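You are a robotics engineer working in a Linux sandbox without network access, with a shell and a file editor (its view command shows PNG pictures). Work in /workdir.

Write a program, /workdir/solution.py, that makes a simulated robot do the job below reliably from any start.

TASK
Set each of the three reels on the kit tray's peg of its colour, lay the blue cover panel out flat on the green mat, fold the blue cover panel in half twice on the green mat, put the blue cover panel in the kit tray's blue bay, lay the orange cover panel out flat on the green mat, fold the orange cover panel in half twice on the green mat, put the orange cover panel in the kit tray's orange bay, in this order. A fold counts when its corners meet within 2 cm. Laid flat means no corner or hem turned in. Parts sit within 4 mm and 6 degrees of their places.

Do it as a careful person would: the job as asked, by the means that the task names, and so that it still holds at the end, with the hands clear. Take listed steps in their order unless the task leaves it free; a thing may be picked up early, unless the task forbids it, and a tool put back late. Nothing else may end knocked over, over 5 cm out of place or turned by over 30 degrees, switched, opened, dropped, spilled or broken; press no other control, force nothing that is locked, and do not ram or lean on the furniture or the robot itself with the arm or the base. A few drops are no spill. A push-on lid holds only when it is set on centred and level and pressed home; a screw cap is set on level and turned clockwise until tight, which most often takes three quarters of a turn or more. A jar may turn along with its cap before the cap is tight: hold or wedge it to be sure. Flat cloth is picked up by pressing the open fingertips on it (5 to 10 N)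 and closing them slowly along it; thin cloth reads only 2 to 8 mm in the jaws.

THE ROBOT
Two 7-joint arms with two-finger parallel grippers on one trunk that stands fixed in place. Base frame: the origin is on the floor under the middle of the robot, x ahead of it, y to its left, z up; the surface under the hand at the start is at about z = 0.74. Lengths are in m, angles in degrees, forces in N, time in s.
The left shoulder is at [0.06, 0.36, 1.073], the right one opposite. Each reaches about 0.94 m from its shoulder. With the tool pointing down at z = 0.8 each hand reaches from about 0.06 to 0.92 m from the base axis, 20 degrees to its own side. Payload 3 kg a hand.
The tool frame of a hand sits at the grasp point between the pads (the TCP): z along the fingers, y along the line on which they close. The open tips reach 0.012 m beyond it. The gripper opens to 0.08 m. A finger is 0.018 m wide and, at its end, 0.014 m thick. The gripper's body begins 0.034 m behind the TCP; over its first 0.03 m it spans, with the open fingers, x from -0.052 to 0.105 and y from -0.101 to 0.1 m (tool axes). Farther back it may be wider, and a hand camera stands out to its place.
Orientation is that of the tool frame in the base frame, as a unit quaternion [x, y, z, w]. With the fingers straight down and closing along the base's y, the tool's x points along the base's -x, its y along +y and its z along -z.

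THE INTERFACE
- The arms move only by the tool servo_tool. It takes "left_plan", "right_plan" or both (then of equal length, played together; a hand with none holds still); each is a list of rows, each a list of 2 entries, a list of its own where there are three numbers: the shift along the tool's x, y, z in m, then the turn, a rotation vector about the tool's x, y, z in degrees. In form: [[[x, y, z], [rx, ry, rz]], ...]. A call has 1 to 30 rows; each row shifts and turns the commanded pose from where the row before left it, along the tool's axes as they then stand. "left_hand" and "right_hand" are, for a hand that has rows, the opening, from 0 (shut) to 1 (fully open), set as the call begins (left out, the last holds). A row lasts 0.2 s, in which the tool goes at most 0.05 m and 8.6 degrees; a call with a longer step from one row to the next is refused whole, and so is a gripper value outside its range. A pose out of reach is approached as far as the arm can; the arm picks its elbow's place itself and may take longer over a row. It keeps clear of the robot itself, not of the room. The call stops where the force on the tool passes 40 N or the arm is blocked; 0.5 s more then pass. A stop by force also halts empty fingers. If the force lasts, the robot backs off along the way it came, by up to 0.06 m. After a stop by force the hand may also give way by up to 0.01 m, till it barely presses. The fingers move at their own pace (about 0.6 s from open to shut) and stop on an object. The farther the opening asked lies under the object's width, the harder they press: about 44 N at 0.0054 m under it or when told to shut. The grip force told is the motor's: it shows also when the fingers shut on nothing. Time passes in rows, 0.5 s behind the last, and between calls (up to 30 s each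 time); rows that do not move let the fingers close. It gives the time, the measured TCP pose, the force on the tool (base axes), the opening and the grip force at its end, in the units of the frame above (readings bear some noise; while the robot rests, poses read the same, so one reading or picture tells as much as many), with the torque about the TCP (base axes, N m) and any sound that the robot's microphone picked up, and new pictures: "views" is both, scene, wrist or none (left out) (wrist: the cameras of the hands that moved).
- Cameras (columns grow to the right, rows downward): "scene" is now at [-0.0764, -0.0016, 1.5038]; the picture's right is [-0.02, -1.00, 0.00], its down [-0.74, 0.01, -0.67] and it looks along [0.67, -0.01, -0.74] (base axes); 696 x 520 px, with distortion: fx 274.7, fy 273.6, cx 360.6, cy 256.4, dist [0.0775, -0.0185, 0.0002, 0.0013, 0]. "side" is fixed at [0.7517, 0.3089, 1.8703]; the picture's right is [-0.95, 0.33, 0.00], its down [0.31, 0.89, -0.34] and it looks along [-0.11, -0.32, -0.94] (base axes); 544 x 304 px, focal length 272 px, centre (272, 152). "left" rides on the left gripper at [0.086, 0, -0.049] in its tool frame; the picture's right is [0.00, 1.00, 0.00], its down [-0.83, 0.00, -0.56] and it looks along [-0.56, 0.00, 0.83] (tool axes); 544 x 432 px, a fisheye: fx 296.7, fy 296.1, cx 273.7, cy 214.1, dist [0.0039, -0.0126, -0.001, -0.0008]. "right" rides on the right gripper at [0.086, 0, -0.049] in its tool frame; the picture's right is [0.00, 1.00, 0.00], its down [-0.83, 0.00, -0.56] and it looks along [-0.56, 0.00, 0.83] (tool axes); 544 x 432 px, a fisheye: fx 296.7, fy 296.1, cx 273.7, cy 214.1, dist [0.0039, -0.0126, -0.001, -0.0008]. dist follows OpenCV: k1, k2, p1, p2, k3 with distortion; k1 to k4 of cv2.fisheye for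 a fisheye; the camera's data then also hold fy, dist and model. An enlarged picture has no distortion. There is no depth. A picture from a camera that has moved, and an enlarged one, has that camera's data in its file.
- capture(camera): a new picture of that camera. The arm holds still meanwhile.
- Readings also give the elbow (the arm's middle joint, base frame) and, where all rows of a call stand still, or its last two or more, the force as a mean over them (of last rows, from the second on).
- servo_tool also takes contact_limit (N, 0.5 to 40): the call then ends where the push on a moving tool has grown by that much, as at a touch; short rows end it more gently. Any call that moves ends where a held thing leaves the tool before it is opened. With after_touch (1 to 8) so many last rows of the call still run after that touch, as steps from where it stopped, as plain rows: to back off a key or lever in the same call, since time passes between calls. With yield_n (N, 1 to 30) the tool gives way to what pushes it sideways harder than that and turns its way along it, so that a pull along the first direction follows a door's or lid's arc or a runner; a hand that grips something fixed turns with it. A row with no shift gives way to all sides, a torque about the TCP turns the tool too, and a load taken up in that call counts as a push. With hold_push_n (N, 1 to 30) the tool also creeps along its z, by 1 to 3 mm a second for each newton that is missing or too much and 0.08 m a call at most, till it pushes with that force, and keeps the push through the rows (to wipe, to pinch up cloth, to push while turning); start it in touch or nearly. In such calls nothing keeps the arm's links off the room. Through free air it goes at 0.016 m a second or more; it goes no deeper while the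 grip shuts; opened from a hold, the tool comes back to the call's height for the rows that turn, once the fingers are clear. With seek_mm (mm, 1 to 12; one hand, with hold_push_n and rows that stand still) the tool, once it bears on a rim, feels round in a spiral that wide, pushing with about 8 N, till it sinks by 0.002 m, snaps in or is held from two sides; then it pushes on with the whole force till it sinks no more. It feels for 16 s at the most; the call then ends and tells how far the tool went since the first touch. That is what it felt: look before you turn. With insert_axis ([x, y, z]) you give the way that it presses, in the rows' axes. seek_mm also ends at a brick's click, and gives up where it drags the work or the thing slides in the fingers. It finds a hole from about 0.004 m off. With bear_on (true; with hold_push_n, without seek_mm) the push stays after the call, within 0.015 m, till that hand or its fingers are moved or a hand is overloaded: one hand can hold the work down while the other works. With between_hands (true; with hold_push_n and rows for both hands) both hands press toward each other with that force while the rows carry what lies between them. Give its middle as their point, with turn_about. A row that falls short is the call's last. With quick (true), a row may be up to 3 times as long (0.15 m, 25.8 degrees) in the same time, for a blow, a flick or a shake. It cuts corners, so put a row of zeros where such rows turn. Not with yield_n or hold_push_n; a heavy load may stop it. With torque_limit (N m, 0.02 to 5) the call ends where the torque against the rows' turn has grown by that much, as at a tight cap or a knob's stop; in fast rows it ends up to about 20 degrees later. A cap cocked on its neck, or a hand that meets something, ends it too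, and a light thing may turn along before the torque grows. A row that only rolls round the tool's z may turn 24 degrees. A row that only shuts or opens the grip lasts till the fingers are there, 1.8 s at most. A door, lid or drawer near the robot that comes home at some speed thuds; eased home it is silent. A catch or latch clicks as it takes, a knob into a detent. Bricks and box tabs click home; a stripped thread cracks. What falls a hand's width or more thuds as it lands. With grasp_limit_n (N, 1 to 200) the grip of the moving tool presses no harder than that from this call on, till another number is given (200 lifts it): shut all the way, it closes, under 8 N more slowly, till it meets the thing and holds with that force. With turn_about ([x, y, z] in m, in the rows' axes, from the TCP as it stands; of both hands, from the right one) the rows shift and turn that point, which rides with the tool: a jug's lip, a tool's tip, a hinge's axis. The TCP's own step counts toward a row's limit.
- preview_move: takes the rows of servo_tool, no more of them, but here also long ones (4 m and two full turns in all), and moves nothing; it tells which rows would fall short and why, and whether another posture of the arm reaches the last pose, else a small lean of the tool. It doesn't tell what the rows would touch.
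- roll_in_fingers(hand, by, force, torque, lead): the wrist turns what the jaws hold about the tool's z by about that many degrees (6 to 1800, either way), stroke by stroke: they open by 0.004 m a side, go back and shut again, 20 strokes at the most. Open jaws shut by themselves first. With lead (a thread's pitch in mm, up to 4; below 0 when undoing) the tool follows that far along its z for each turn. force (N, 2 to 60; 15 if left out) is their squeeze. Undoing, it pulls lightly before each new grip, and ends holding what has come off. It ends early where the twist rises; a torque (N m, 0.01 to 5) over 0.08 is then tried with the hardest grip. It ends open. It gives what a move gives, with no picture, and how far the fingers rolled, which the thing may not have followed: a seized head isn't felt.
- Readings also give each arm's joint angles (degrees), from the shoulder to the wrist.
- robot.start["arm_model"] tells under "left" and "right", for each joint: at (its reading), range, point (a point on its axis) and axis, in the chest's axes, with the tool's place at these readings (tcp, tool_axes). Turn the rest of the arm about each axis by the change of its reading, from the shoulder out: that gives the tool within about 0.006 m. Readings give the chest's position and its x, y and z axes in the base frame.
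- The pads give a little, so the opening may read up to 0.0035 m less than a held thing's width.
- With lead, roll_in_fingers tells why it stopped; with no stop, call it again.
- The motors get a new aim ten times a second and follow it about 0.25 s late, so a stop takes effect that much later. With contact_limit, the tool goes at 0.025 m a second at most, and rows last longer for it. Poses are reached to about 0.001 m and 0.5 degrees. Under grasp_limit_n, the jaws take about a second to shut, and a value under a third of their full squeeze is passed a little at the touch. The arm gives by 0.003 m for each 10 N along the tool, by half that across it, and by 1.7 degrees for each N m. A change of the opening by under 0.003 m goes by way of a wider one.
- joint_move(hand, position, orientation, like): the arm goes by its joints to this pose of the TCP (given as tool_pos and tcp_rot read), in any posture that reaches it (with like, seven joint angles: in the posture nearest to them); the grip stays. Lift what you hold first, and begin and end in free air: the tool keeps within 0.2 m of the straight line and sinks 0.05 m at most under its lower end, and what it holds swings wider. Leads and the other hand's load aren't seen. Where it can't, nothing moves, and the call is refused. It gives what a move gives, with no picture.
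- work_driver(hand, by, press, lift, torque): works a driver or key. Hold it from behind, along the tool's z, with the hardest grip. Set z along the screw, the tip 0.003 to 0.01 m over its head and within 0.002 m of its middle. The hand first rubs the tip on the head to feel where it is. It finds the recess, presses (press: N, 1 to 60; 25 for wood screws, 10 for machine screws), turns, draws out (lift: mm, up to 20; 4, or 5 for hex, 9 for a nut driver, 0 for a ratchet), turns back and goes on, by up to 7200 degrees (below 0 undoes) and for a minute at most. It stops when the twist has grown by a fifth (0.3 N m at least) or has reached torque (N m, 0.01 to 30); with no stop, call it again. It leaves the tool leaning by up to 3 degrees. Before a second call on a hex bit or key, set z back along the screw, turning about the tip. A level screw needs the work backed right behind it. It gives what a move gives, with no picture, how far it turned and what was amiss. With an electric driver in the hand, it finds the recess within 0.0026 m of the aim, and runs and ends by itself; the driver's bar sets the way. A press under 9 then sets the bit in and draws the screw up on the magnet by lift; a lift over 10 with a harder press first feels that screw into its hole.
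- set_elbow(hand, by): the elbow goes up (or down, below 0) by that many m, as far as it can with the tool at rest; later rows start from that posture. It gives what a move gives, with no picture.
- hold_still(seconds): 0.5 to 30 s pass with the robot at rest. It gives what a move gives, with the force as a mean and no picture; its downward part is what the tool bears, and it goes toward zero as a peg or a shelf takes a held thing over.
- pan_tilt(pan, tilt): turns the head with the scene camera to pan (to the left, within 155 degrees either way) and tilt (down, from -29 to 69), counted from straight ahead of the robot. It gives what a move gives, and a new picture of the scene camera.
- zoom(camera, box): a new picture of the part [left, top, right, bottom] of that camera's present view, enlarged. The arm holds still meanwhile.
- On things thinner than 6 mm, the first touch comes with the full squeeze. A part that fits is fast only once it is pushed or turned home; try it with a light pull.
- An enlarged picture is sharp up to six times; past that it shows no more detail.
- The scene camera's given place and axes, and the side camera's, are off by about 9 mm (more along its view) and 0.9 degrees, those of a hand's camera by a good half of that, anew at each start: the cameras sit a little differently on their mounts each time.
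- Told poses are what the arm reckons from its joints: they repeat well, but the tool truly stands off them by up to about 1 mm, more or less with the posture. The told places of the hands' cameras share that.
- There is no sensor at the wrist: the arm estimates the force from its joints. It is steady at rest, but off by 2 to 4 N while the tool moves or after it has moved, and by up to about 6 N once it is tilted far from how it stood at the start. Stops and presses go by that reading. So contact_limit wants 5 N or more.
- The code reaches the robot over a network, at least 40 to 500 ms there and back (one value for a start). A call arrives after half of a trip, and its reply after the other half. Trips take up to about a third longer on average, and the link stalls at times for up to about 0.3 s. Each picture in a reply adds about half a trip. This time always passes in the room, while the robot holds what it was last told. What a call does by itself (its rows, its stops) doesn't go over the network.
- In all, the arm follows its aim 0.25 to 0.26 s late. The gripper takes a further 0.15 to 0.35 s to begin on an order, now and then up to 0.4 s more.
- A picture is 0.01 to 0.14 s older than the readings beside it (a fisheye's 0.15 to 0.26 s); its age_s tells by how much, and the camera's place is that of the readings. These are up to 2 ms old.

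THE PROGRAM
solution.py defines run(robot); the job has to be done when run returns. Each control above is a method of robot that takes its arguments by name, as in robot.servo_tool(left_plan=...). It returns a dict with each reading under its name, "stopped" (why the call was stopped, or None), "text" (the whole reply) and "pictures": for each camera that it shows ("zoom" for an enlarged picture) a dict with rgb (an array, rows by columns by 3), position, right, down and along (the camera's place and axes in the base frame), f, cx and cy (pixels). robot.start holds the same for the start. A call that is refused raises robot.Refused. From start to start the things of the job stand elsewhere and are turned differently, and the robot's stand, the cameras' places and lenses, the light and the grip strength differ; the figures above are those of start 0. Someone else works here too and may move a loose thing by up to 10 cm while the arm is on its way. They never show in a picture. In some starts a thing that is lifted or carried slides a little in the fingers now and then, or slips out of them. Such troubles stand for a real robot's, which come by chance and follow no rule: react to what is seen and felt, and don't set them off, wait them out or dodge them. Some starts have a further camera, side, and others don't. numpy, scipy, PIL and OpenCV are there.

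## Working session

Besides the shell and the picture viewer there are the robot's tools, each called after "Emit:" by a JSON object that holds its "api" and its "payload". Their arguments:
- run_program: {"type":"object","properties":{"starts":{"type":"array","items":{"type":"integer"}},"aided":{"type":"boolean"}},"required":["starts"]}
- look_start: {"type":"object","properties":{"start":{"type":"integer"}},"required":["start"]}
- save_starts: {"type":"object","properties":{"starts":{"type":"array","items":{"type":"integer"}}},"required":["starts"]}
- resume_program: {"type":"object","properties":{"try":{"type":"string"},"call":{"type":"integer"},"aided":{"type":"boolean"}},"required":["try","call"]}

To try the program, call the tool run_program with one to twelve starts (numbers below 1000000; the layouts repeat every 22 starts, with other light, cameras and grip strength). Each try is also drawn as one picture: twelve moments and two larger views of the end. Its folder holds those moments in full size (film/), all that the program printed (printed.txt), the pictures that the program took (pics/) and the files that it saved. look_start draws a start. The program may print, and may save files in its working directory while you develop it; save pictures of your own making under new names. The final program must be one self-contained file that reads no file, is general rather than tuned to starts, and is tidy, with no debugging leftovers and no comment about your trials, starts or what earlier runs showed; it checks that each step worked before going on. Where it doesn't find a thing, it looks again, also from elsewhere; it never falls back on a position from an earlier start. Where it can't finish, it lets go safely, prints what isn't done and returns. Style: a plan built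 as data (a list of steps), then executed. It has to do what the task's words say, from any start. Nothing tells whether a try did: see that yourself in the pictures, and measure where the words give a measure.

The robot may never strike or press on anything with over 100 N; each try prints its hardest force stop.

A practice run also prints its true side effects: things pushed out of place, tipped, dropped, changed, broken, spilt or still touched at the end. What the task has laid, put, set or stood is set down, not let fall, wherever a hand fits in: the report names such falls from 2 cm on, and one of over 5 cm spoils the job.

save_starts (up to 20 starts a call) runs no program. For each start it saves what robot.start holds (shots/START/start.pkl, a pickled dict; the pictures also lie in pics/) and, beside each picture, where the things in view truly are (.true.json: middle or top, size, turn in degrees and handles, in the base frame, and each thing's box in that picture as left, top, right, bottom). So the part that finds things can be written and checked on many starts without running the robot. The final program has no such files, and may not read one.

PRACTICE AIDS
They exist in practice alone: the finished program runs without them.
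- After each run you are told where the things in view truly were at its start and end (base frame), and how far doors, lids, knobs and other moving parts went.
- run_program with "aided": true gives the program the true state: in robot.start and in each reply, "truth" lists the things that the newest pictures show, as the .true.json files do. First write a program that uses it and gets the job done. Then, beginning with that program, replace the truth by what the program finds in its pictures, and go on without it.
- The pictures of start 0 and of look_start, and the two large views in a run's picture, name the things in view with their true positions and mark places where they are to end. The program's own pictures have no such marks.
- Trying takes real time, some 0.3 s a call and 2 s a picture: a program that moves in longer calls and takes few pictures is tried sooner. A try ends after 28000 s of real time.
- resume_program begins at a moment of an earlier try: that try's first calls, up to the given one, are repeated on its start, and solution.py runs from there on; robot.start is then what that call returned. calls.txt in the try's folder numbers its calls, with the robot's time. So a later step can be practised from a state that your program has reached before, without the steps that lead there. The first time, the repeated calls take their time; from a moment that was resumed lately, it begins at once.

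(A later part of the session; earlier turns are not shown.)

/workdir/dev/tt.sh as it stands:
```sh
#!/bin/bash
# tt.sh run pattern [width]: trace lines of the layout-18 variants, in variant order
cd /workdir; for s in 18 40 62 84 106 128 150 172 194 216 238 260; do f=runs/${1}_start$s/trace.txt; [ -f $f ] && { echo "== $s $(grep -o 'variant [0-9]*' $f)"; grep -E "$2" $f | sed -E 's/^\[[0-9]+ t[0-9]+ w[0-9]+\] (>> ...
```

Emit:
{"api": "run_program", "payload": {"starts": [18,40,62,84,106,128,150,172,194,216,238,260], "aided": true}}

```text
start 18: the program crashed; ended at 80 s after 53 calls; force stops 0; side effects: none; picture: runs/064_start18/film.png
truly, at the start (base frame, m): kit tray middle [0.573, -0.461, 0.775], turned 93.0 degrees; orange thread reel middle [0.721, -0.237, 0.765], turned -95.0 degrees; blue thread reel middle [0.789, -0.08, 0.765], turned 156.0 degrees; elastic reel middle [0.707, -0.064, 0.757], turned -94.0 degrees; blue cover panel middle [0.401, 0.231, 0.738], its own corners [[0.272, 0.398, 0.693], [0.281, 0.058, 0.713], [0.547, 0.068, 0.742], [0.524, 0.409, 0.741]], 98% lying open; green mat top [0.49, -0.085, 0.742], turned -90.0 degrees; kit tray's blue bay top [0.688, -0.454, 0.744], turned 93.0 degrees; orange cover panel middle [0.664, 0.266, 0.741], its own corners [[0.789, 0.074, 0.74], [0.827, 0.413, 0.74], [0.548, 0.452, 0.741], [0.51, 0.113, 0.743]], 100% lying open; kit tray's orange bay top [0.458, -0.467, 0.744], turned 93.0 degrees
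truly, at the end (base frame, m): kit tray middle [0.573, -0.461, 0.775], turned 93.0 degrees; orange thread reel middle [0.721, -0.237, 0.765], turned -95.0 degrees; blue thread reel middle [0.789, -0.08, 0.765], turned 156.0 degrees; elastic reel middle [0.707, -0.064, 0.757], turned -94.0 degrees; blue cover panel middle [0.48, 0.232, 0.742], its own corners [[0.326, 0.399, 0.74], [0.352, 0.11, 0.742], [0.615, 0.106, 0.742], [0.608, 0.405, 0.741]], 95% lying open; green mat top [0.49, -0.085, 0.742], turned -90.0 degrees; kit tray's blue bay top [0.688, -0.454, 0.744], turned 93.0 degrees; orange cover panel middle [0.772, 0.306, 0.74], its own corners [[0.923, 0.133, 0.74], [0.912, 0.475, 0.74], [0.631, 0.473, 0.741], [0.641, 0.132, 0.74]], 100% lying open; kit tray's orange bay top [0.458, -0.467, 0.744], turned 93.0 degrees
truly, parts that move: top grey cabinet drawer slides from 0 (shut) to 315 (open) mm: 0 at the start, 0 to 0 on the way, 0 at the end; second grey cabinet drawer slides from 0 (shut) to 315 (open) mm: 0 at the start, 0 to 0 on the way, 0 at the end
Traceback (most recent call last):
  File "solution.py", line 1225, in run
    arms.go(hand,end.pose(0.07,up,lean),end.pose(0.02,0.006,10),step=0.02); arms.wait([hand],1,jaws=0.008)
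    ~~~~~~~^^^^^^^^^^^^^^^^^^^^^^^^^^^^^^^^^^^^^^^^^^^^^^^^^^^^^^^^^^^^^^^
  File "solution.py", line 189, in go
    self.move({hand: way}, **options)
    ~~~~~~~~~^^^^^^^^^^^^^^^^^^^^^^^^
  File "solution.py", line 1192, in _move2
    try: _move(self,goals,**k)
         ~~~~~^^^^^^^^^^^^^^^^
  File "solution.py", line 183, in move
    raise Trouble('a move was ' + stopped)
<run_path>.Trouble: a move was stopped in row 3 (right hand): the held thing left the tool; the commanded pose is now the measured one

start 40: the program ran to its end; ended at 72 s after 48 calls; force stops 0; side effects: none; picture: runs/064_start40/film.png
truly, at the start (base frame, m): kit tray middle [0.573, -0.461, 0.775], turned 93.0 degrees; orange thread reel middle [0.721, -0.237, 0.765], turned -95.0 degrees; blue thread reel middle [0.789, -0.08, 0.765], turned 156.0 degrees; elastic reel middle [0.707, -0.064, 0.757], turned -94.0 degrees; blue cover panel middle [0.401, 0.231, 0.738], its own corners [[0.272, 0.398, 0.693], [0.281, 0.058, 0.713], [0.547, 0.068, 0.742], [0.524, 0.409, 0.741]], 98% lying open; green mat top [0.49, -0.085, 0.742], turned -90.0 degrees; kit tray's blue bay top [0.688, -0.454, 0.744], turned 93.0 degrees; orange cover panel middle [0.664, 0.266, 0.741], its own corners [[0.789, 0.074, 0.74], [0.827, 0.413, 0.74], [0.548, 0.452, 0.741], [0.51, 0.113, 0.743]], 100% lying open; kit tray's orange bay top [0.458, -0.467, 0.744], turned 93.0 degrees
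truly, at the end (base frame, m): kit tray middle [0.573, -0.461, 0.775], turned 93.0 degrees; orange thread reel middle [0.721, -0.237, 0.765], turned -95.0 degrees; blue thread reel middle [0.789, -0.08, 0.765], turned 156.0 degrees; elastic reel middle [0.707, -0.064, 0.757], turned -94.0 degrees; blue cover panel middle [0.491, 0.322, 0.74], its own corners [[0.351, 0.505, 0.74], [0.34, 0.163, 0.74], [0.621, 0.146, 0.74], [0.632, 0.487, 0.742]], 100% lying open; green mat top [0.49, -0.085, 0.742], turned -90.0 degrees; kit tray's blue bay top [0.688, -0.454, 0.744], turned 93.0 degrees; orange cover panel middle [0.771, 0.305, 0.74], its own corners [[0.922, 0.132, 0.74], [0.912, 0.473, 0.74], [0.631, 0.473, 0.74], [0.64, 0.132, 0.74]], 100% lying open; kit tray's orange bay top [0.458, -0.467, 0.744], turned 93.0 degrees
truly, parts that move: top grey cabinet drawer slides from 0 (shut) to 315 (open) mm: 0 at the start, 0 to 0 on the way, 0 at the end; second grey cabinet drawer slides from 0 (shut) to 315 (open) mm: 0 at the start, 0 to 0 on the way, 0 at the end

start 62: the program ran to its end; ended at 89 s after 58 calls; force stops 0; side effects: none; picture: runs/064_start62/film.png
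truly, at the start (base frame, m): kit tray middle [0.573, -0.461, 0.775], turned 93.0 degrees; orange thread reel middle [0.721, -0.237, 0.765], turned -95.0 degrees; blue thread reel middle [0.789, -0.08, 0.765], turned 156.0 degrees; elastic reel middle [0.707, -0.064, 0.757], turned -94.0 degrees; blue cover panel middle [0.401, 0.231, 0.738], its own corners [[0.272, 0.398, 0.693], [0.281, 0.058, 0.713], [0.547, 0.068, 0.742], [0.524, 0.409, 0.741]], 98% lying open; green mat top [0.49, -0.085, 0.742], turned -90.0 degrees; kit tray's blue bay top [0.688, -0.454, 0.744], turned 93.0 degrees; orange cover panel middle [0.664, 0.266, 0.741], its own corners [[0.789, 0.074, 0.74], [0.827, 0.413, 0.74], [0.548, 0.452, 0.741], [0.51, 0.113, 0.743]], 100% lying open; kit tray's orange bay top [0.458, -0.467, 0.744], turned 93.0 degrees
truly, at the end (base frame, m): kit tray middle [0.573, -0.461, 0.775], turned 93.0 degrees; orange thread reel middle [0.721, -0.237, 0.765], turned -95.0 degrees; blue thread reel middle [0.789, -0.08, 0.765], turned 156.0 degrees; elastic reel middle [0.707, -0.064, 0.757], turned -94.0 degrees; blue cover panel middle [0.485, -0.081, 0.743], its own corners [[0.325, 0.083, 0.742], [0.357, -0.257, 0.742], [0.635, -0.239, 0.742], [0.604, 0.1, 0.744]], 100% lying open; green mat top [0.49, -0.085, 0.742], turned -90.0 degrees; kit tray's blue bay top [0.688, -0.454, 0.744], turned 93.0 degrees; orange cover panel middle [0.771, 0.306, 0.74], its own corners [[0.921, 0.132, 0.74], [0.912, 0.474, 0.74], [0.631, 0.474, 0.741], [0.639, 0.133, 0.74]], 100% lying open; kit tray's orange bay top [0.458, -0.467, 0.744], turned 93.0 degrees
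truly, parts that move: top grey cabinet drawer slides from 0 (shut) to 315 (open) mm: 0 at the start, 0 to 0 on the way, 0 at the end; second grey cabinet drawer slides from 0 (shut) to 315 (open) mm: 0 at the start, 0 to 0 on the way, 0 at the end

start 84: the program ran to its end; ended at 79 s after 48 calls; force stops 0; side effects: none; picture: runs/064_start84/film.png
truly, at the start (base frame, m): kit tray middle [0.573, -0.461, 0.775], turned 93.0 degrees; orange thread reel middle [0.721, -0.237, 0.765], turned -95.0 degrees; blue thread reel middle [0.789, -0.08, 0.765], turned 156.0 degrees; elastic reel middle [0.707, -0.064, 0.757], turned -94.0 degrees; blue cover panel middle [0.401, 0.231, 0.738], its own corners [[0.272, 0.398, 0.693], [0.281, 0.058, 0.713], [0.547, 0.068, 0.742], [0.524, 0.409, 0.741]], 98% lying open; green mat top [0.49, -0.085, 0.742], turned -90.0 degrees; kit tray's blue bay top [0.688, -0.454, 0.744], turned 93.0 degrees; orange cover panel middle [0.664, 0.266, 0.741], its own corners [[0.789, 0.074, 0.74], [0.827, 0.413, 0.74], [0.548, 0.452, 0.741], [0.51, 0.113, 0.743]], 100% lying open; kit tray's orange bay top [0.458, -0.467, 0.744], turned 93.0 degrees
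truly, at the end (base frame, m): kit tray middle [0.573, -0.461, 0.775], turned 93.0 degrees; orange thread reel middle [0.721, -0.237, 0.765], turned -95.0 degrees; blue thread reel middle [0.789, -0.08, 0.765], turned 156.0 degrees; elastic reel middle [0.707, -0.064, 0.757], turned -94.0 degrees; blue cover panel middle [0.494, 0.319, 0.74], its own corners [[0.35, 0.499, 0.74], [0.347, 0.157, 0.74], [0.628, 0.146, 0.74], [0.631, 0.487, 0.741]], 100% lying open; green mat top [0.49, -0.085, 0.742], turned -90.0 degrees; kit tray's blue bay top [0.688, -0.454, 0.744], turned 93.0 degrees; orange cover panel middle [0.772, 0.303, 0.74], its own corners [[0.922, 0.13, 0.74], [0.912, 0.472, 0.74], [0.634, 0.472, 0.744], [0.64, 0.13, 0.74]], 100% lying open; kit tray's orange bay top [0.458, -0.467, 0.744], turned 93.0 degrees
truly, parts that move: top grey cabinet drawer slides from 0 (shut) to 315 (open) mm: 0 at the start, 0 to 0 on the way, 0 at the end; second grey cabinet drawer slides from 0 (shut) to 315 (open) mm: 0 at the start, 0 to 0 on the way, 0 at the end

start 106: the program ran to its end; ended at 111 s after 58 calls; force stops 0; side effects: none; picture: runs/064_start106/film.png
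truly, at the start (base frame, m): kit tray middle [0.573, -0.461, 0.775], turned 93.0 degrees; orange thread reel middle [0.721, -0.237, 0.765], turned -95.0 degrees; blue thread reel middle [0.789, -0.08, 0.765], turned 156.0 degrees; elastic reel middle [0.707, -0.064, 0.757], turned -94.0 degrees; blue cover panel middle [0.401, 0.231, 0.738], its own corners [[0.272, 0.398, 0.693], [0.281, 0.058, 0.713], [0.547, 0.068, 0.742], [0.524, 0.409, 0.741]], 98% lying open; green mat top [0.49, -0.085, 0.742], turned -90.0 degrees; kit tray's blue bay top [0.688, -0.454, 0.744], turned 93.0 degrees; orange cover panel middle [0.664, 0.266, 0.741], its own corners [[0.789, 0.074, 0.74], [0.827, 0.413, 0.74], [0.548, 0.452, 0.741], [0.51, 0.113, 0.743]], 100% lying open; kit tray's orange bay top [0.458, -0.467, 0.744], turned 93.0 degrees
truly, at the end (base frame, m): kit tray middle [0.573, -0.461, 0.775], turned 93.0 degrees; orange thread reel middle [0.721, -0.237, 0.765], turned -95.0 degrees; blue thread reel middle [0.789, -0.08, 0.765], turned 156.0 degrees; elastic reel middle [0.707, -0.064, 0.757], turned -94.0 degrees; blue cover panel middle [0.49, -0.092, 0.743], its own corners [[0.331, 0.072, 0.742], [0.417, -0.188, 0.752], [0.635, -0.256, 0.742], [0.611, 0.084, 0.744]], 96% lying open; green mat top [0.49, -0.085, 0.742], turned -90.0 degrees; kit tray's blue bay top [0.688, -0.454, 0.744], turned 93.0 degrees; orange cover panel middle [0.767, 0.308, 0.74], its own corners [[0.91, 0.128, 0.74], [0.914, 0.47, 0.74], [0.634, 0.481, 0.741], [0.628, 0.14, 0.74]], 100% lying open; kit tray's orange bay top [0.458, -0.467, 0.744], turned 93.0 degrees
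truly, parts that move: top grey cabinet drawer slides from 0 (shut) to 315 (open) mm: 0 at the start, 0 to 0 on the way, 0 at the end; second grey cabinet drawer slides from 0 (shut) to 315 (open) mm: 0 at the start, 0 to 0 on the way, 0 at the end

start 128: the program ran to its end; ended at 90 s after 59 calls; force stops 0; side effects: none; picture: runs/064_start128/film.png
truly, at the start (base frame, m): kit tray middle [0.573, -0.461, 0.775], turned 93.0 degrees; orange thread reel middle [0.721, -0.237, 0.765], turned -95.0 degrees; blue thread reel middle [0.789, -0.08, 0.765], turned 156.0 degrees; elastic reel middle [0.707, -0.064, 0.757], turned -94.0 degrees; blue cover panel middle [0.401, 0.231, 0.738], its own corners [[0.272, 0.398, 0.693], [0.281, 0.058, 0.713], [0.547, 0.068, 0.742], [0.524, 0.409, 0.741]], 98% lying open; green mat top [0.49, -0.085, 0.742], turned -90.0 degrees; kit tray's blue bay top [0.688, -0.454, 0.744], turned 93.0 degrees; orange cover panel middle [0.664, 0.266, 0.741], its own corners [[0.789, 0.074, 0.74], [0.827, 0.413, 0.74], [0.548, 0.452, 0.741], [0.51, 0.113, 0.743]], 100% lying open; kit tray's orange bay top [0.458, -0.467, 0.744], turned 93.0 degrees
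truly, at the end (base frame, m): kit tray middle [0.573, -0.461, 0.775], turned 93.0 degrees; orange thread reel middle [0.721, -0.237, 0.765], turned -95.0 degrees; blue thread reel middle [0.789, -0.08, 0.765], turned 156.0 degrees; elastic reel middle [0.707, -0.064, 0.757], turned -94.0 degrees; blue cover panel middle [0.49, -0.094, 0.743], its own corners [[0.332, 0.071, 0.742], [0.361, -0.267, 0.742], [0.637, -0.255, 0.742], [0.611, 0.085, 0.744]], 100% lying open; green mat top [0.49, -0.085, 0.742], turned -90.0 degrees; kit tray's blue bay top [0.688, -0.454, 0.744], turned 93.0 degrees; orange cover panel middle [0.768, 0.307, 0.74], its own corners [[0.91, 0.127, 0.74], [0.916, 0.468, 0.74], [0.635, 0.481, 0.741], [0.628, 0.141, 0.74]], 100% lying open; kit tray's orange bay top [0.458, -0.467, 0.744], turned 93.0 degrees
truly, parts that move: top grey cabinet drawer slides from 0 (shut) to 315 (open) mm: 0 at the start, 0 to 0 on the way, 0 at the end; second grey cabinet drawer slides from 0 (shut) to 315 (open) mm: 0 at the start, 0 to 0 on the way, 0 at the end

start 150: the program ran to its end; ended at 88 s after 58 calls; force stops 0; side effects: none; picture: runs/064_start150/film.png
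truly, at the start (base frame, m): kit tray middle [0.573, -0.46, 0.775], turned 93.0 degrees; orange thread reel middle [0.721, -0.237, 0.765], turned -95.0 degrees; blue thread reel middle [0.789, -0.08, 0.765], turned 156.0 degrees; elastic reel middle [0.707, -0.064, 0.757], turned -94.0 degrees; blue cover panel middle [0.401, 0.231, 0.738], its own corners [[0.272, 0.398, 0.693], [0.281, 0.058, 0.713], [0.547, 0.069, 0.742], [0.524, 0.409, 0.741]], 98% lying open; green mat top [0.49, -0.085, 0.742], turned -90.0 degrees; kit tray's blue bay top [0.689, -0.454, 0.744], turned 93.0 degrees; orange cover panel middle [0.664, 0.266, 0.741], its own corners [[0.789, 0.074, 0.74], [0.827, 0.413, 0.74], [0.547, 0.452, 0.741], [0.51, 0.113, 0.743]], 100% lying open; kit tray's orange bay top [0.458, -0.467, 0.744], turned 93.0 degrees
truly, at the end (base frame, m): kit tray middle [0.573, -0.46, 0.775], turned 93.0 degrees; orange thread reel middle [0.721, -0.237, 0.765], turned -95.0 degrees; blue thread reel middle [0.789, -0.08, 0.765], turned 156.0 degrees; elastic reel middle [0.707, -0.064, 0.757], turned -94.0 degrees; blue cover panel middle [0.488, -0.094, 0.745], its own corners [[0.339, 0.073, 0.742], [0.379, -0.236, 0.742], [0.558, -0.175, 0.765], [0.62, 0.075, 0.744]], 93% lying open; green mat top [0.49, -0.085, 0.742], turned -90.0 degrees; kit tray's blue bay top [0.689, -0.454, 0.744], turned 93.0 degrees; orange cover panel middle [0.771, 0.305, 0.74], its own corners [[0.921, 0.131, 0.74], [0.912, 0.472, 0.74], [0.631, 0.472, 0.741], [0.639, 0.132, 0.74]], 100% lying open; kit tray's orange bay top [0.458, -0.467, 0.744], turned 93.0 degrees
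truly, parts that move: top grey cabinet drawer slides from 0 (shut) to 315 (open) mm: 0 at the start, 0 to 0 on the way, 0 at the end; second grey cabinet drawer slides from 0 (shut) to 315 (open) mm: 0 at the start, 0 to 0 on the way, 0 at the end

start 172: the program ran to its end; ended at 84 s after 49 calls; force stops 0; side effects: none; picture: runs/064_start172/film.png
truly, at the start (base frame, m): kit tray middle [0.573, -0.461, 0.775], turned 93.0 degrees; orange thread reel middle [0.721, -0.237, 0.765], turned -95.0 degrees; blue thread reel middle [0.789, -0.08, 0.765], turned 156.0 degrees; elastic reel middle [0.707, -0.064, 0.757], turned -94.0 degrees; blue cover panel middle [0.401, 0.231, 0.738], its own corners [[0.272, 0.398, 0.693], [0.281, 0.058, 0.713], [0.547, 0.068, 0.742], [0.524, 0.409, 0.741]], 98% lying open; green mat top [0.49, -0.085, 0.742], turned -90.0 degrees; kit tray's blue bay top [0.688, -0.454, 0.744], turned 93.0 degrees; orange cover panel middle [0.664, 0.266, 0.741], its own corners [[0.789, 0.074, 0.74], [0.827, 0.413, 0.74], [0.548, 0.452, 0.741], [0.51, 0.113, 0.743]], 100% lying open; kit tray's orange bay top [0.458, -0.467, 0.744], turned 93.0 degrees
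truly, at the end (base frame, m): kit tray middle [0.573, -0.461, 0.775], turned 93.0 degrees; orange thread reel middle [0.721, -0.237, 0.765], turned -95.0 degrees; blue thread reel middle [0.789, -0.08, 0.765], turned 156.0 degrees; elastic reel middle [0.707, -0.064, 0.757], turned -94.0 degrees; blue cover panel middle [0.494, 0.319, 0.741], its own corners [[0.351, 0.499, 0.74], [0.347, 0.157, 0.74], [0.627, 0.145, 0.74], [0.631, 0.486, 0.746]], 100% lying open; green mat top [0.49, -0.085, 0.742], turned -90.0 degrees; kit tray's blue bay top [0.688, -0.454, 0.744], turned 93.0 degrees; orange cover panel middle [0.771, 0.304, 0.74], its own corners [[0.921, 0.131, 0.74], [0.911, 0.472, 0.74], [0.634, 0.472, 0.749], [0.639, 0.132, 0.74]], 100% lying open; kit tray's orange bay top [0.458, -0.467, 0.744], turned 93.0 degrees
truly, parts that move: top grey cabinet drawer slides from 0 (shut) to 315 (open) mm: 0 at the start, 0 to 0 on the way, 0 at the end; second grey cabinet drawer slides from 0 (shut) to 315 (open) mm: 0 at the start, 0 to 0 on the way, 0 at the end

start 194: the program ran to its end; ended at 99 s after 58 calls; force stops 0; side effects: none; picture: runs/064_start194/film.png
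truly, at the start (base frame, m): kit tray middle [0.573, -0.46, 0.775], turned 93.0 degrees; orange thread reel middle [0.721, -0.237, 0.765], turned -95.0 degrees; blue thread reel middle [0.789, -0.08, 0.765], turned 156.0 degrees; elastic reel middle [0.707, -0.064, 0.757], turned -94.0 degrees; blue cover panel middle [0.401, 0.231, 0.738], its own corners [[0.272, 0.398, 0.693], [0.281, 0.058, 0.713], [0.547, 0.069, 0.742], [0.524, 0.409, 0.741]], 98% lying open; green mat top [0.49, -0.085, 0.742], turned -90.0 degrees; kit tray's blue bay top [0.689, -0.454, 0.744], turned 93.0 degrees; orange cover panel middle [0.664, 0.266, 0.741], its own corners [[0.789, 0.074, 0.74], [0.827, 0.413, 0.74], [0.547, 0.452, 0.741], [0.51, 0.113, 0.743]], 100% lying open; kit tray's orange bay top [0.458, -0.467, 0.744], turned 93.0 degrees
truly, at the end (base frame, m): kit tray middle [0.573, -0.46, 0.775], turned 93.0 degrees; orange thread reel middle [0.721, -0.237, 0.765], turned -95.0 degrees; blue thread reel middle [0.789, -0.08, 0.765], turned 156.0 degrees; elastic reel middle [0.707, -0.064, 0.757], turned -94.0 degrees; blue cover panel middle [0.49, -0.09, 0.745], its own corners [[0.335, 0.073, 0.742], [0.475, -0.156, 0.742], [0.519, -0.16, 0.742], [0.617, 0.079, 0.744]], 86% lying open; green mat top [0.49, -0.085, 0.742], turned -90.0 degrees; kit tray's blue bay top [0.689, -0.454, 0.744], turned 93.0 degrees; orange cover panel middle [0.772, 0.304, 0.74], its own corners [[0.922, 0.131, 0.74], [0.912, 0.473, 0.74], [0.63, 0.471, 0.741], [0.64, 0.131, 0.74]], 100% lying open; kit tray's orange bay top [0.458, -0.467, 0.744], turned 93.0 degrees
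truly, parts that move: top grey cabinet drawer slides from 0 (shut) to 315 (open) mm: 0 at the start, 0 to 0 on the way, 0 at the end; second grey cabinet drawer slides from 0 (shut) to 315 (open) mm: 0 at the start, 0 to 0 on the way, 0 at the end

start 216: the program ran to its end; ended at 73 s after 48 calls; force stops 0; side effects: none; picture: runs/064_start216/film.png
truly, at the start (base frame, m): kit tray middle [0.573, -0.461, 0.775], turned 93.0 degrees; orange thread reel middle [0.721, -0.237, 0.765], turned -95.0 degrees; blue thread reel middle [0.789, -0.08, 0.765], turned 156.0 degrees; elastic reel middle [0.707, -0.064, 0.757], turned -94.0 degrees; blue cover panel middle [0.401, 0.231, 0.738], its own corners [[0.272, 0.398, 0.693], [0.281, 0.058, 0.713], [0.547, 0.068, 0.742], [0.524, 0.409, 0.741]], 98% lying open; green mat top [0.49, -0.085, 0.742], turned -90.0 degrees; kit tray's blue bay top [0.688, -0.454, 0.744], turned 93.0 degrees; orange cover panel middle [0.664, 0.266, 0.741], its own corners [[0.789, 0.074, 0.74], [0.827, 0.413, 0.74], [0.548, 0.452, 0.741], [0.51, 0.113, 0.743]], 100% lying open; kit tray's orange bay top [0.458, -0.467, 0.744], turned 93.0 degrees
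truly, at the end (base frame, m): kit tray middle [0.573, -0.461, 0.775], turned 93.0 degrees; orange thread reel middle [0.721, -0.237, 0.765], turned -95.0 degrees; blue thread reel middle [0.789, -0.08, 0.765], turned 156.0 degrees; elastic reel middle [0.707, -0.064, 0.757], turned -94.0 degrees; blue cover panel middle [0.493, 0.321, 0.741], its own corners [[0.349, 0.499, 0.74], [0.347, 0.158, 0.74], [0.628, 0.148, 0.74], [0.63, 0.489, 0.744]], 100% lying open; green mat top [0.49, -0.085, 0.742], turned -90.0 degrees; kit tray's blue bay top [0.688, -0.454, 0.744], turned 93.0 degrees; orange cover panel middle [0.77, 0.304, 0.74], its own corners [[0.921, 0.131, 0.74], [0.91, 0.472, 0.74], [0.634, 0.47, 0.75], [0.639, 0.13, 0.74]], 100% lying open; kit tray's orange bay top [0.458, -0.467, 0.744], turned 93.0 degrees
truly, parts that move: top grey cabinet drawer slides from 0 (shut) to 315 (open) mm: 0 at the start, 0 to 0 on the way, 0 at the end; second grey cabinet drawer slides from 0 (shut) to 315 (open) mm: 0 at the start, 0 to 0 on the way, 0 at the end

start 238: the program ran to its end; ended at 91 s after 59 calls; force stops 0; side effects: none; picture: runs/064_start238/film.png
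truly, at the start (base frame, m): kit tray middle [0.573, -0.461, 0.775], turned 93.0 degrees; orange thread reel middle [0.721, -0.237, 0.765], turned -95.0 degrees; blue thread reel middle [0.789, -0.08, 0.765], turned 156.0 degrees; elastic reel middle [0.707, -0.064, 0.757], turned -94.0 degrees; blue cover panel middle [0.401, 0.231, 0.738], its own corners [[0.272, 0.398, 0.693], [0.281, 0.058, 0.713], [0.547, 0.068, 0.742], [0.524, 0.409, 0.741]], 98% lying open; green mat top [0.49, -0.085, 0.742], turned -90.0 degrees; kit tray's blue bay top [0.688, -0.454, 0.744], turned 93.0 degrees; orange cover panel middle [0.664, 0.266, 0.741], its own corners [[0.789, 0.074, 0.74], [0.827, 0.413, 0.74], [0.548, 0.452, 0.741], [0.51, 0.113, 0.743]], 100% lying open; kit tray's orange bay top [0.458, -0.467, 0.744], turned 93.0 degrees
truly, at the end (base frame, m): kit tray middle [0.573, -0.461, 0.775], turned 93.0 degrees; orange thread reel middle [0.721, -0.237, 0.765], turned -95.0 degrees; blue thread reel middle [0.789, -0.08, 0.765], turned 156.0 degrees; elastic reel middle [0.707, -0.064, 0.757], turned -94.0 degrees; blue cover panel middle [0.491, -0.09, 0.745], its own corners [[0.339, 0.073, 0.742], [0.477, -0.157, 0.742], [0.505, -0.152, 0.742], [0.62, 0.077, 0.744]], 85% lying open; green mat top [0.49, -0.085, 0.742], turned -90.0 degrees; kit tray's blue bay top [0.688, -0.454, 0.744], turned 93.0 degrees; orange cover panel middle [0.77, 0.306, 0.74], its own corners [[0.915, 0.129, 0.74], [0.915, 0.471, 0.74], [0.633, 0.478, 0.741], [0.633, 0.137, 0.74]], 100% lying open; kit tray's orange bay top [0.458, -0.467, 0.744], turned 93.0 degrees
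truly, parts that move: top grey cabinet drawer slides from 0 (shut) to 315 (open) mm: 0 at the start, 0 to 0 on the way, 0 at the end; second grey cabinet drawer slides from 0 (shut) to 315 (open) mm: 0 at the start, 0 to 0 on the way, 0 at the end

start 260: the program ran to its end; ended at 110 s after 59 calls; force stops 0; side effects: none; picture: runs/064_start260/film.png
truly, at the start (base frame, m): kit tray middle [0.573, -0.461, 0.775], turned 93.0 degrees; orange thread reel middle [0.721, -0.237, 0.765], turned -95.0 degrees; blue thread reel middle [0.789, -0.08, 0.765], turned 156.0 degrees; elastic reel middle [0.707, -0.064, 0.757], turned -94.0 degrees; blue cover panel middle [0.401, 0.231, 0.738], its own corners [[0.272, 0.398, 0.693], [0.281, 0.058, 0.713], [0.547, 0.068, 0.742], [0.524, 0.409, 0.741]], 98% lying open; green mat top [0.49, -0.085, 0.742], turned -90.0 degrees; kit tray's blue bay top [0.688, -0.454, 0.744], turned 93.0 degrees; orange cover panel middle [0.664, 0.266, 0.741], its own corners [[0.789, 0.074, 0.74], [0.827, 0.413, 0.74], [0.548, 0.452, 0.741], [0.51, 0.113, 0.743]], 100% lying open; kit tray's orange bay top [0.458, -0.467, 0.744], turned 93.0 degrees
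truly, at the end (base frame, m): kit tray middle [0.573, -0.461, 0.775], turned 93.0 degrees; orange thread reel middle [0.721, -0.237, 0.765], turned -95.0 degrees; blue thread reel middle [0.789, -0.08, 0.765], turned 156.0 degrees; elastic reel middle [0.707, -0.064, 0.757], turned -94.0 degrees; blue cover panel middle [0.487, -0.085, 0.745], its own corners [[0.329, 0.072, 0.742], [0.452, -0.158, 0.742], [0.506, -0.147, 0.742], [0.61, 0.083, 0.744]], 82% lying open; green mat top [0.49, -0.085, 0.742], turned -90.0 degrees; kit tray's blue bay top [0.688, -0.454, 0.744], turned 93.0 degrees; orange cover panel middle [0.771, 0.303, 0.74], its own corners [[0.922, 0.13, 0.74], [0.911, 0.471, 0.74], [0.631, 0.471, 0.741], [0.64, 0.13, 0.74]], 100% lying open; kit tray's orange bay top [0.458, -0.467, 0.744], turned 93.0 degrees
truly, parts that move: top grey cabinet drawer slides from 0 (shut) to 315 (open) mm: 0 at the start, 0 to 0 on the way, 0 at the end; second grey cabinet drawer slides from 0 (shut) to 315 (open) mm: 0 at the start, 0 to 0 on the way, 0 at the end
```

```bash
cd /workdir; dev/tt.sh 064 ">>|STOP|TROUBLE"; grep jm runs/064_start18/trace.txt | head -30
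```

```text
== 18 variant 0
held -142,577,0 -139,235,0 133,225,0 139,567,2 r:-5,251,15 y-1 r0.68 F2 w1.9
up 0.006 0 -143,576,0 -139,234,0 132,225,3 139,566,2
over -164,485,0 -138,196,2 125,193,2 118,491,2
STOP _move2 row 3 (right hand): the held thing left the tool; the commanded pose  r:-6,142,16 y-1 r0.59 F-0 w0.0
== 40 variant 1
peel TROUBLE the fingers did not get hold of the cloth l:-12,254,15 y-2 r0.46 F1 w0.0
miss -139,590,0 -150,248,0 131,231,0 142,572,2
== 62 variant 2
held -140,587,0 -141,245,2 133,233,0 142,574,2 r:-7,253,15 y-2 r0.68 F-0 w1.5
up 0.015 0 -140,587,0 -141,246,9 133,233,4 142,574,2
over -164,493,0 -143,152,9 134,158,4 118,499,1
end F open 1.0 -165,169,0 -133,-171,0 145,-153,0 114,186,2 top10
== 84 variant 3
peel TROUBLE the fingers did not get hold of the cloth l:-7,251,15 y-2 r0.47 F-0 w0.0
miss -141,585,0 -144,243,0 137,232,0 140,573,1
== 106 variant 4
held -142,579,0 -140,237,0 131,225,0 140,567,1 r:-10,253,15 y-2 r0.68 F-0 w2.0
up 0.03 0 -142,578,0 -128,237,0 130,227,21 140,566,1
over -152,480,0 -126,194,0 128,133,15 130,474,1
end F open 0.96 -159,156,0 -73,-104,10 145,-172,0 121,168,2 top14
== 128 variant 5
held -143,576,0 -138,234,0 132,225,0 138,567,1 l:-8,254,15 y-2 r0.46 F1 w2.1
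up 0.03 0 -143,576,0 -136,235,12 131,228,22 139,566,1
over -152,480,0 -137,139,6 130,136,13 130,477,2
end F open 1.0 -158,156,0 -129,-182,0 147,-170,0 121,170,2 top14
== 150 variant 6
held -145,575,0 -139,233,0 133,227,0 136,568,1 r:-7,252,14 y-1 r0.68 F-0 w2.0
up 0.03 25 -145,576,0 -131,234,0 126,227,0 136,568,1
over -156,478,0 -123,165,2 114,189,2 126,477,1
end F open 0.93 -152,158,0 -112,-151,0 67,-90,23 129,160,2 top28
== 172 variant 7
peel TROUBLE the fingers did not get hold of the cloth l:-6,251,15 y-2 r0.47 F-2 w0.0
miss -142,585,0 -146,243,0 134,231,0 138,572,6
== 194 variant 8
held -144,578,0 -143,236,0 129,224,1 138,565,1 r:-10,254,16 y-3 r0.68 F1 w2.0
up 0.055 0 -144,578,0 -118,238,0 100,228,0 138,563,2
over -152,474,0 -106,190,3 83,179,2 130,464,1
end F open 0.86 -156,157,0 -16,-72,0 28,-76,0 126,163,2 top27
== 216 variant 9
peel TROUBLE the fingers did not get hold of the cloth l:-6,251,15 y-1 r0.47 F-0 w0.0
miss -141,584,0 -143,243,0 138,233,0 140,574,4
== 238 variant 10
held -144,575,0 -139,233,0 133,225,0 137,567,1 r:-8,251,15 y-2 r0.67 F-2 w2.1
up 0.055 25 -144,575,0 -114,235,0 112,227,0 138,565,2
over -152,470,0 -97,200,0 93,184,2 130,464,1
end F open 0.85 -151,159,0 -13,-71,0 15,-66,0 130,163,2 top27
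== 260 variant 11
held -144,575,0 -141,233,0 129,222,1 138,564,2 l:-10,252,15 y-2 r0.46 F0 w2.1
up 0.055 25 -144,575,0 -112,235,0 109,224,0 138,562,2
over -160,470,0 -105,167,2 95,186,2 122,467,1
end F open 0.82 -161,155,0 -38,-75,0 16,-64,0 120,166,2 top27
[1 t3 w3] jm l [-24, -18, 0, 126, 0, 72, -69] [0.0439, 0.3539, 1.3988] err 0,-0,0
[2 t5 w5] jm r [8, -16, -3, 122, -1, 74, -64] [0.0509, -0.3648, 1.3991] err 0,0,0
[5 t8 w14] jm l [37, 16, 6, 117, -2, 48, -46] [0.1871, 0.254, 1.3551] err 0,1,0
[7 t12 w20] jm l [-24, -18, -1, 126, 0, 71, -69] [0.0439, 0.354, 1.399] err -1,0,0
[8 t14 w24] jm r [22, 11, 9, 123, -3, 46, -148] [0.1882, -0.2959, 1.3669] err 0,-0,0
[10 t20 w34] jm r [30, -1, 6, 140, 0, 41, 36] [0.12, -0.316, 1.3911] err -0,0,-0
[12 t22 w43] jm l [-13, -23, 0, 131, 0, 72, -59] [0.0139, 0.3499, 1.396] err 0,0,0
[13 t25 w47] jm r [-4, -16, -2, 122, -1, 74, -75] [0.0511, -0.3621, 1.3989] err -0,-0,0
[16 t29 w59] jm l [6, 35, 0, 100, 0, 44, -3] [0.3091, 0.3359, 1.2831] err -0,0,0
[22 t40 w104] jm l [-13, -23, -1, 131, 0, 72, -59] [0.0139, 0.351, 1.396] err 0,0,0
[24 t42 w109] jm l [8, 7, -4, 148, 1, 26, 7] [0.179, 0.3511, 1.3768] err -0,-0,0
[30 t53 w153] jm l [-13, -23, -1, 131, 0, 72, -59] [0.0141, 0.3509, 1.3962] err -0,-0,0
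[34 t58 w164] jm r [51, 36, 0, 100, 2, 44, 50] [0.218, -0.165, 1.2818] err -0,-0,0
```

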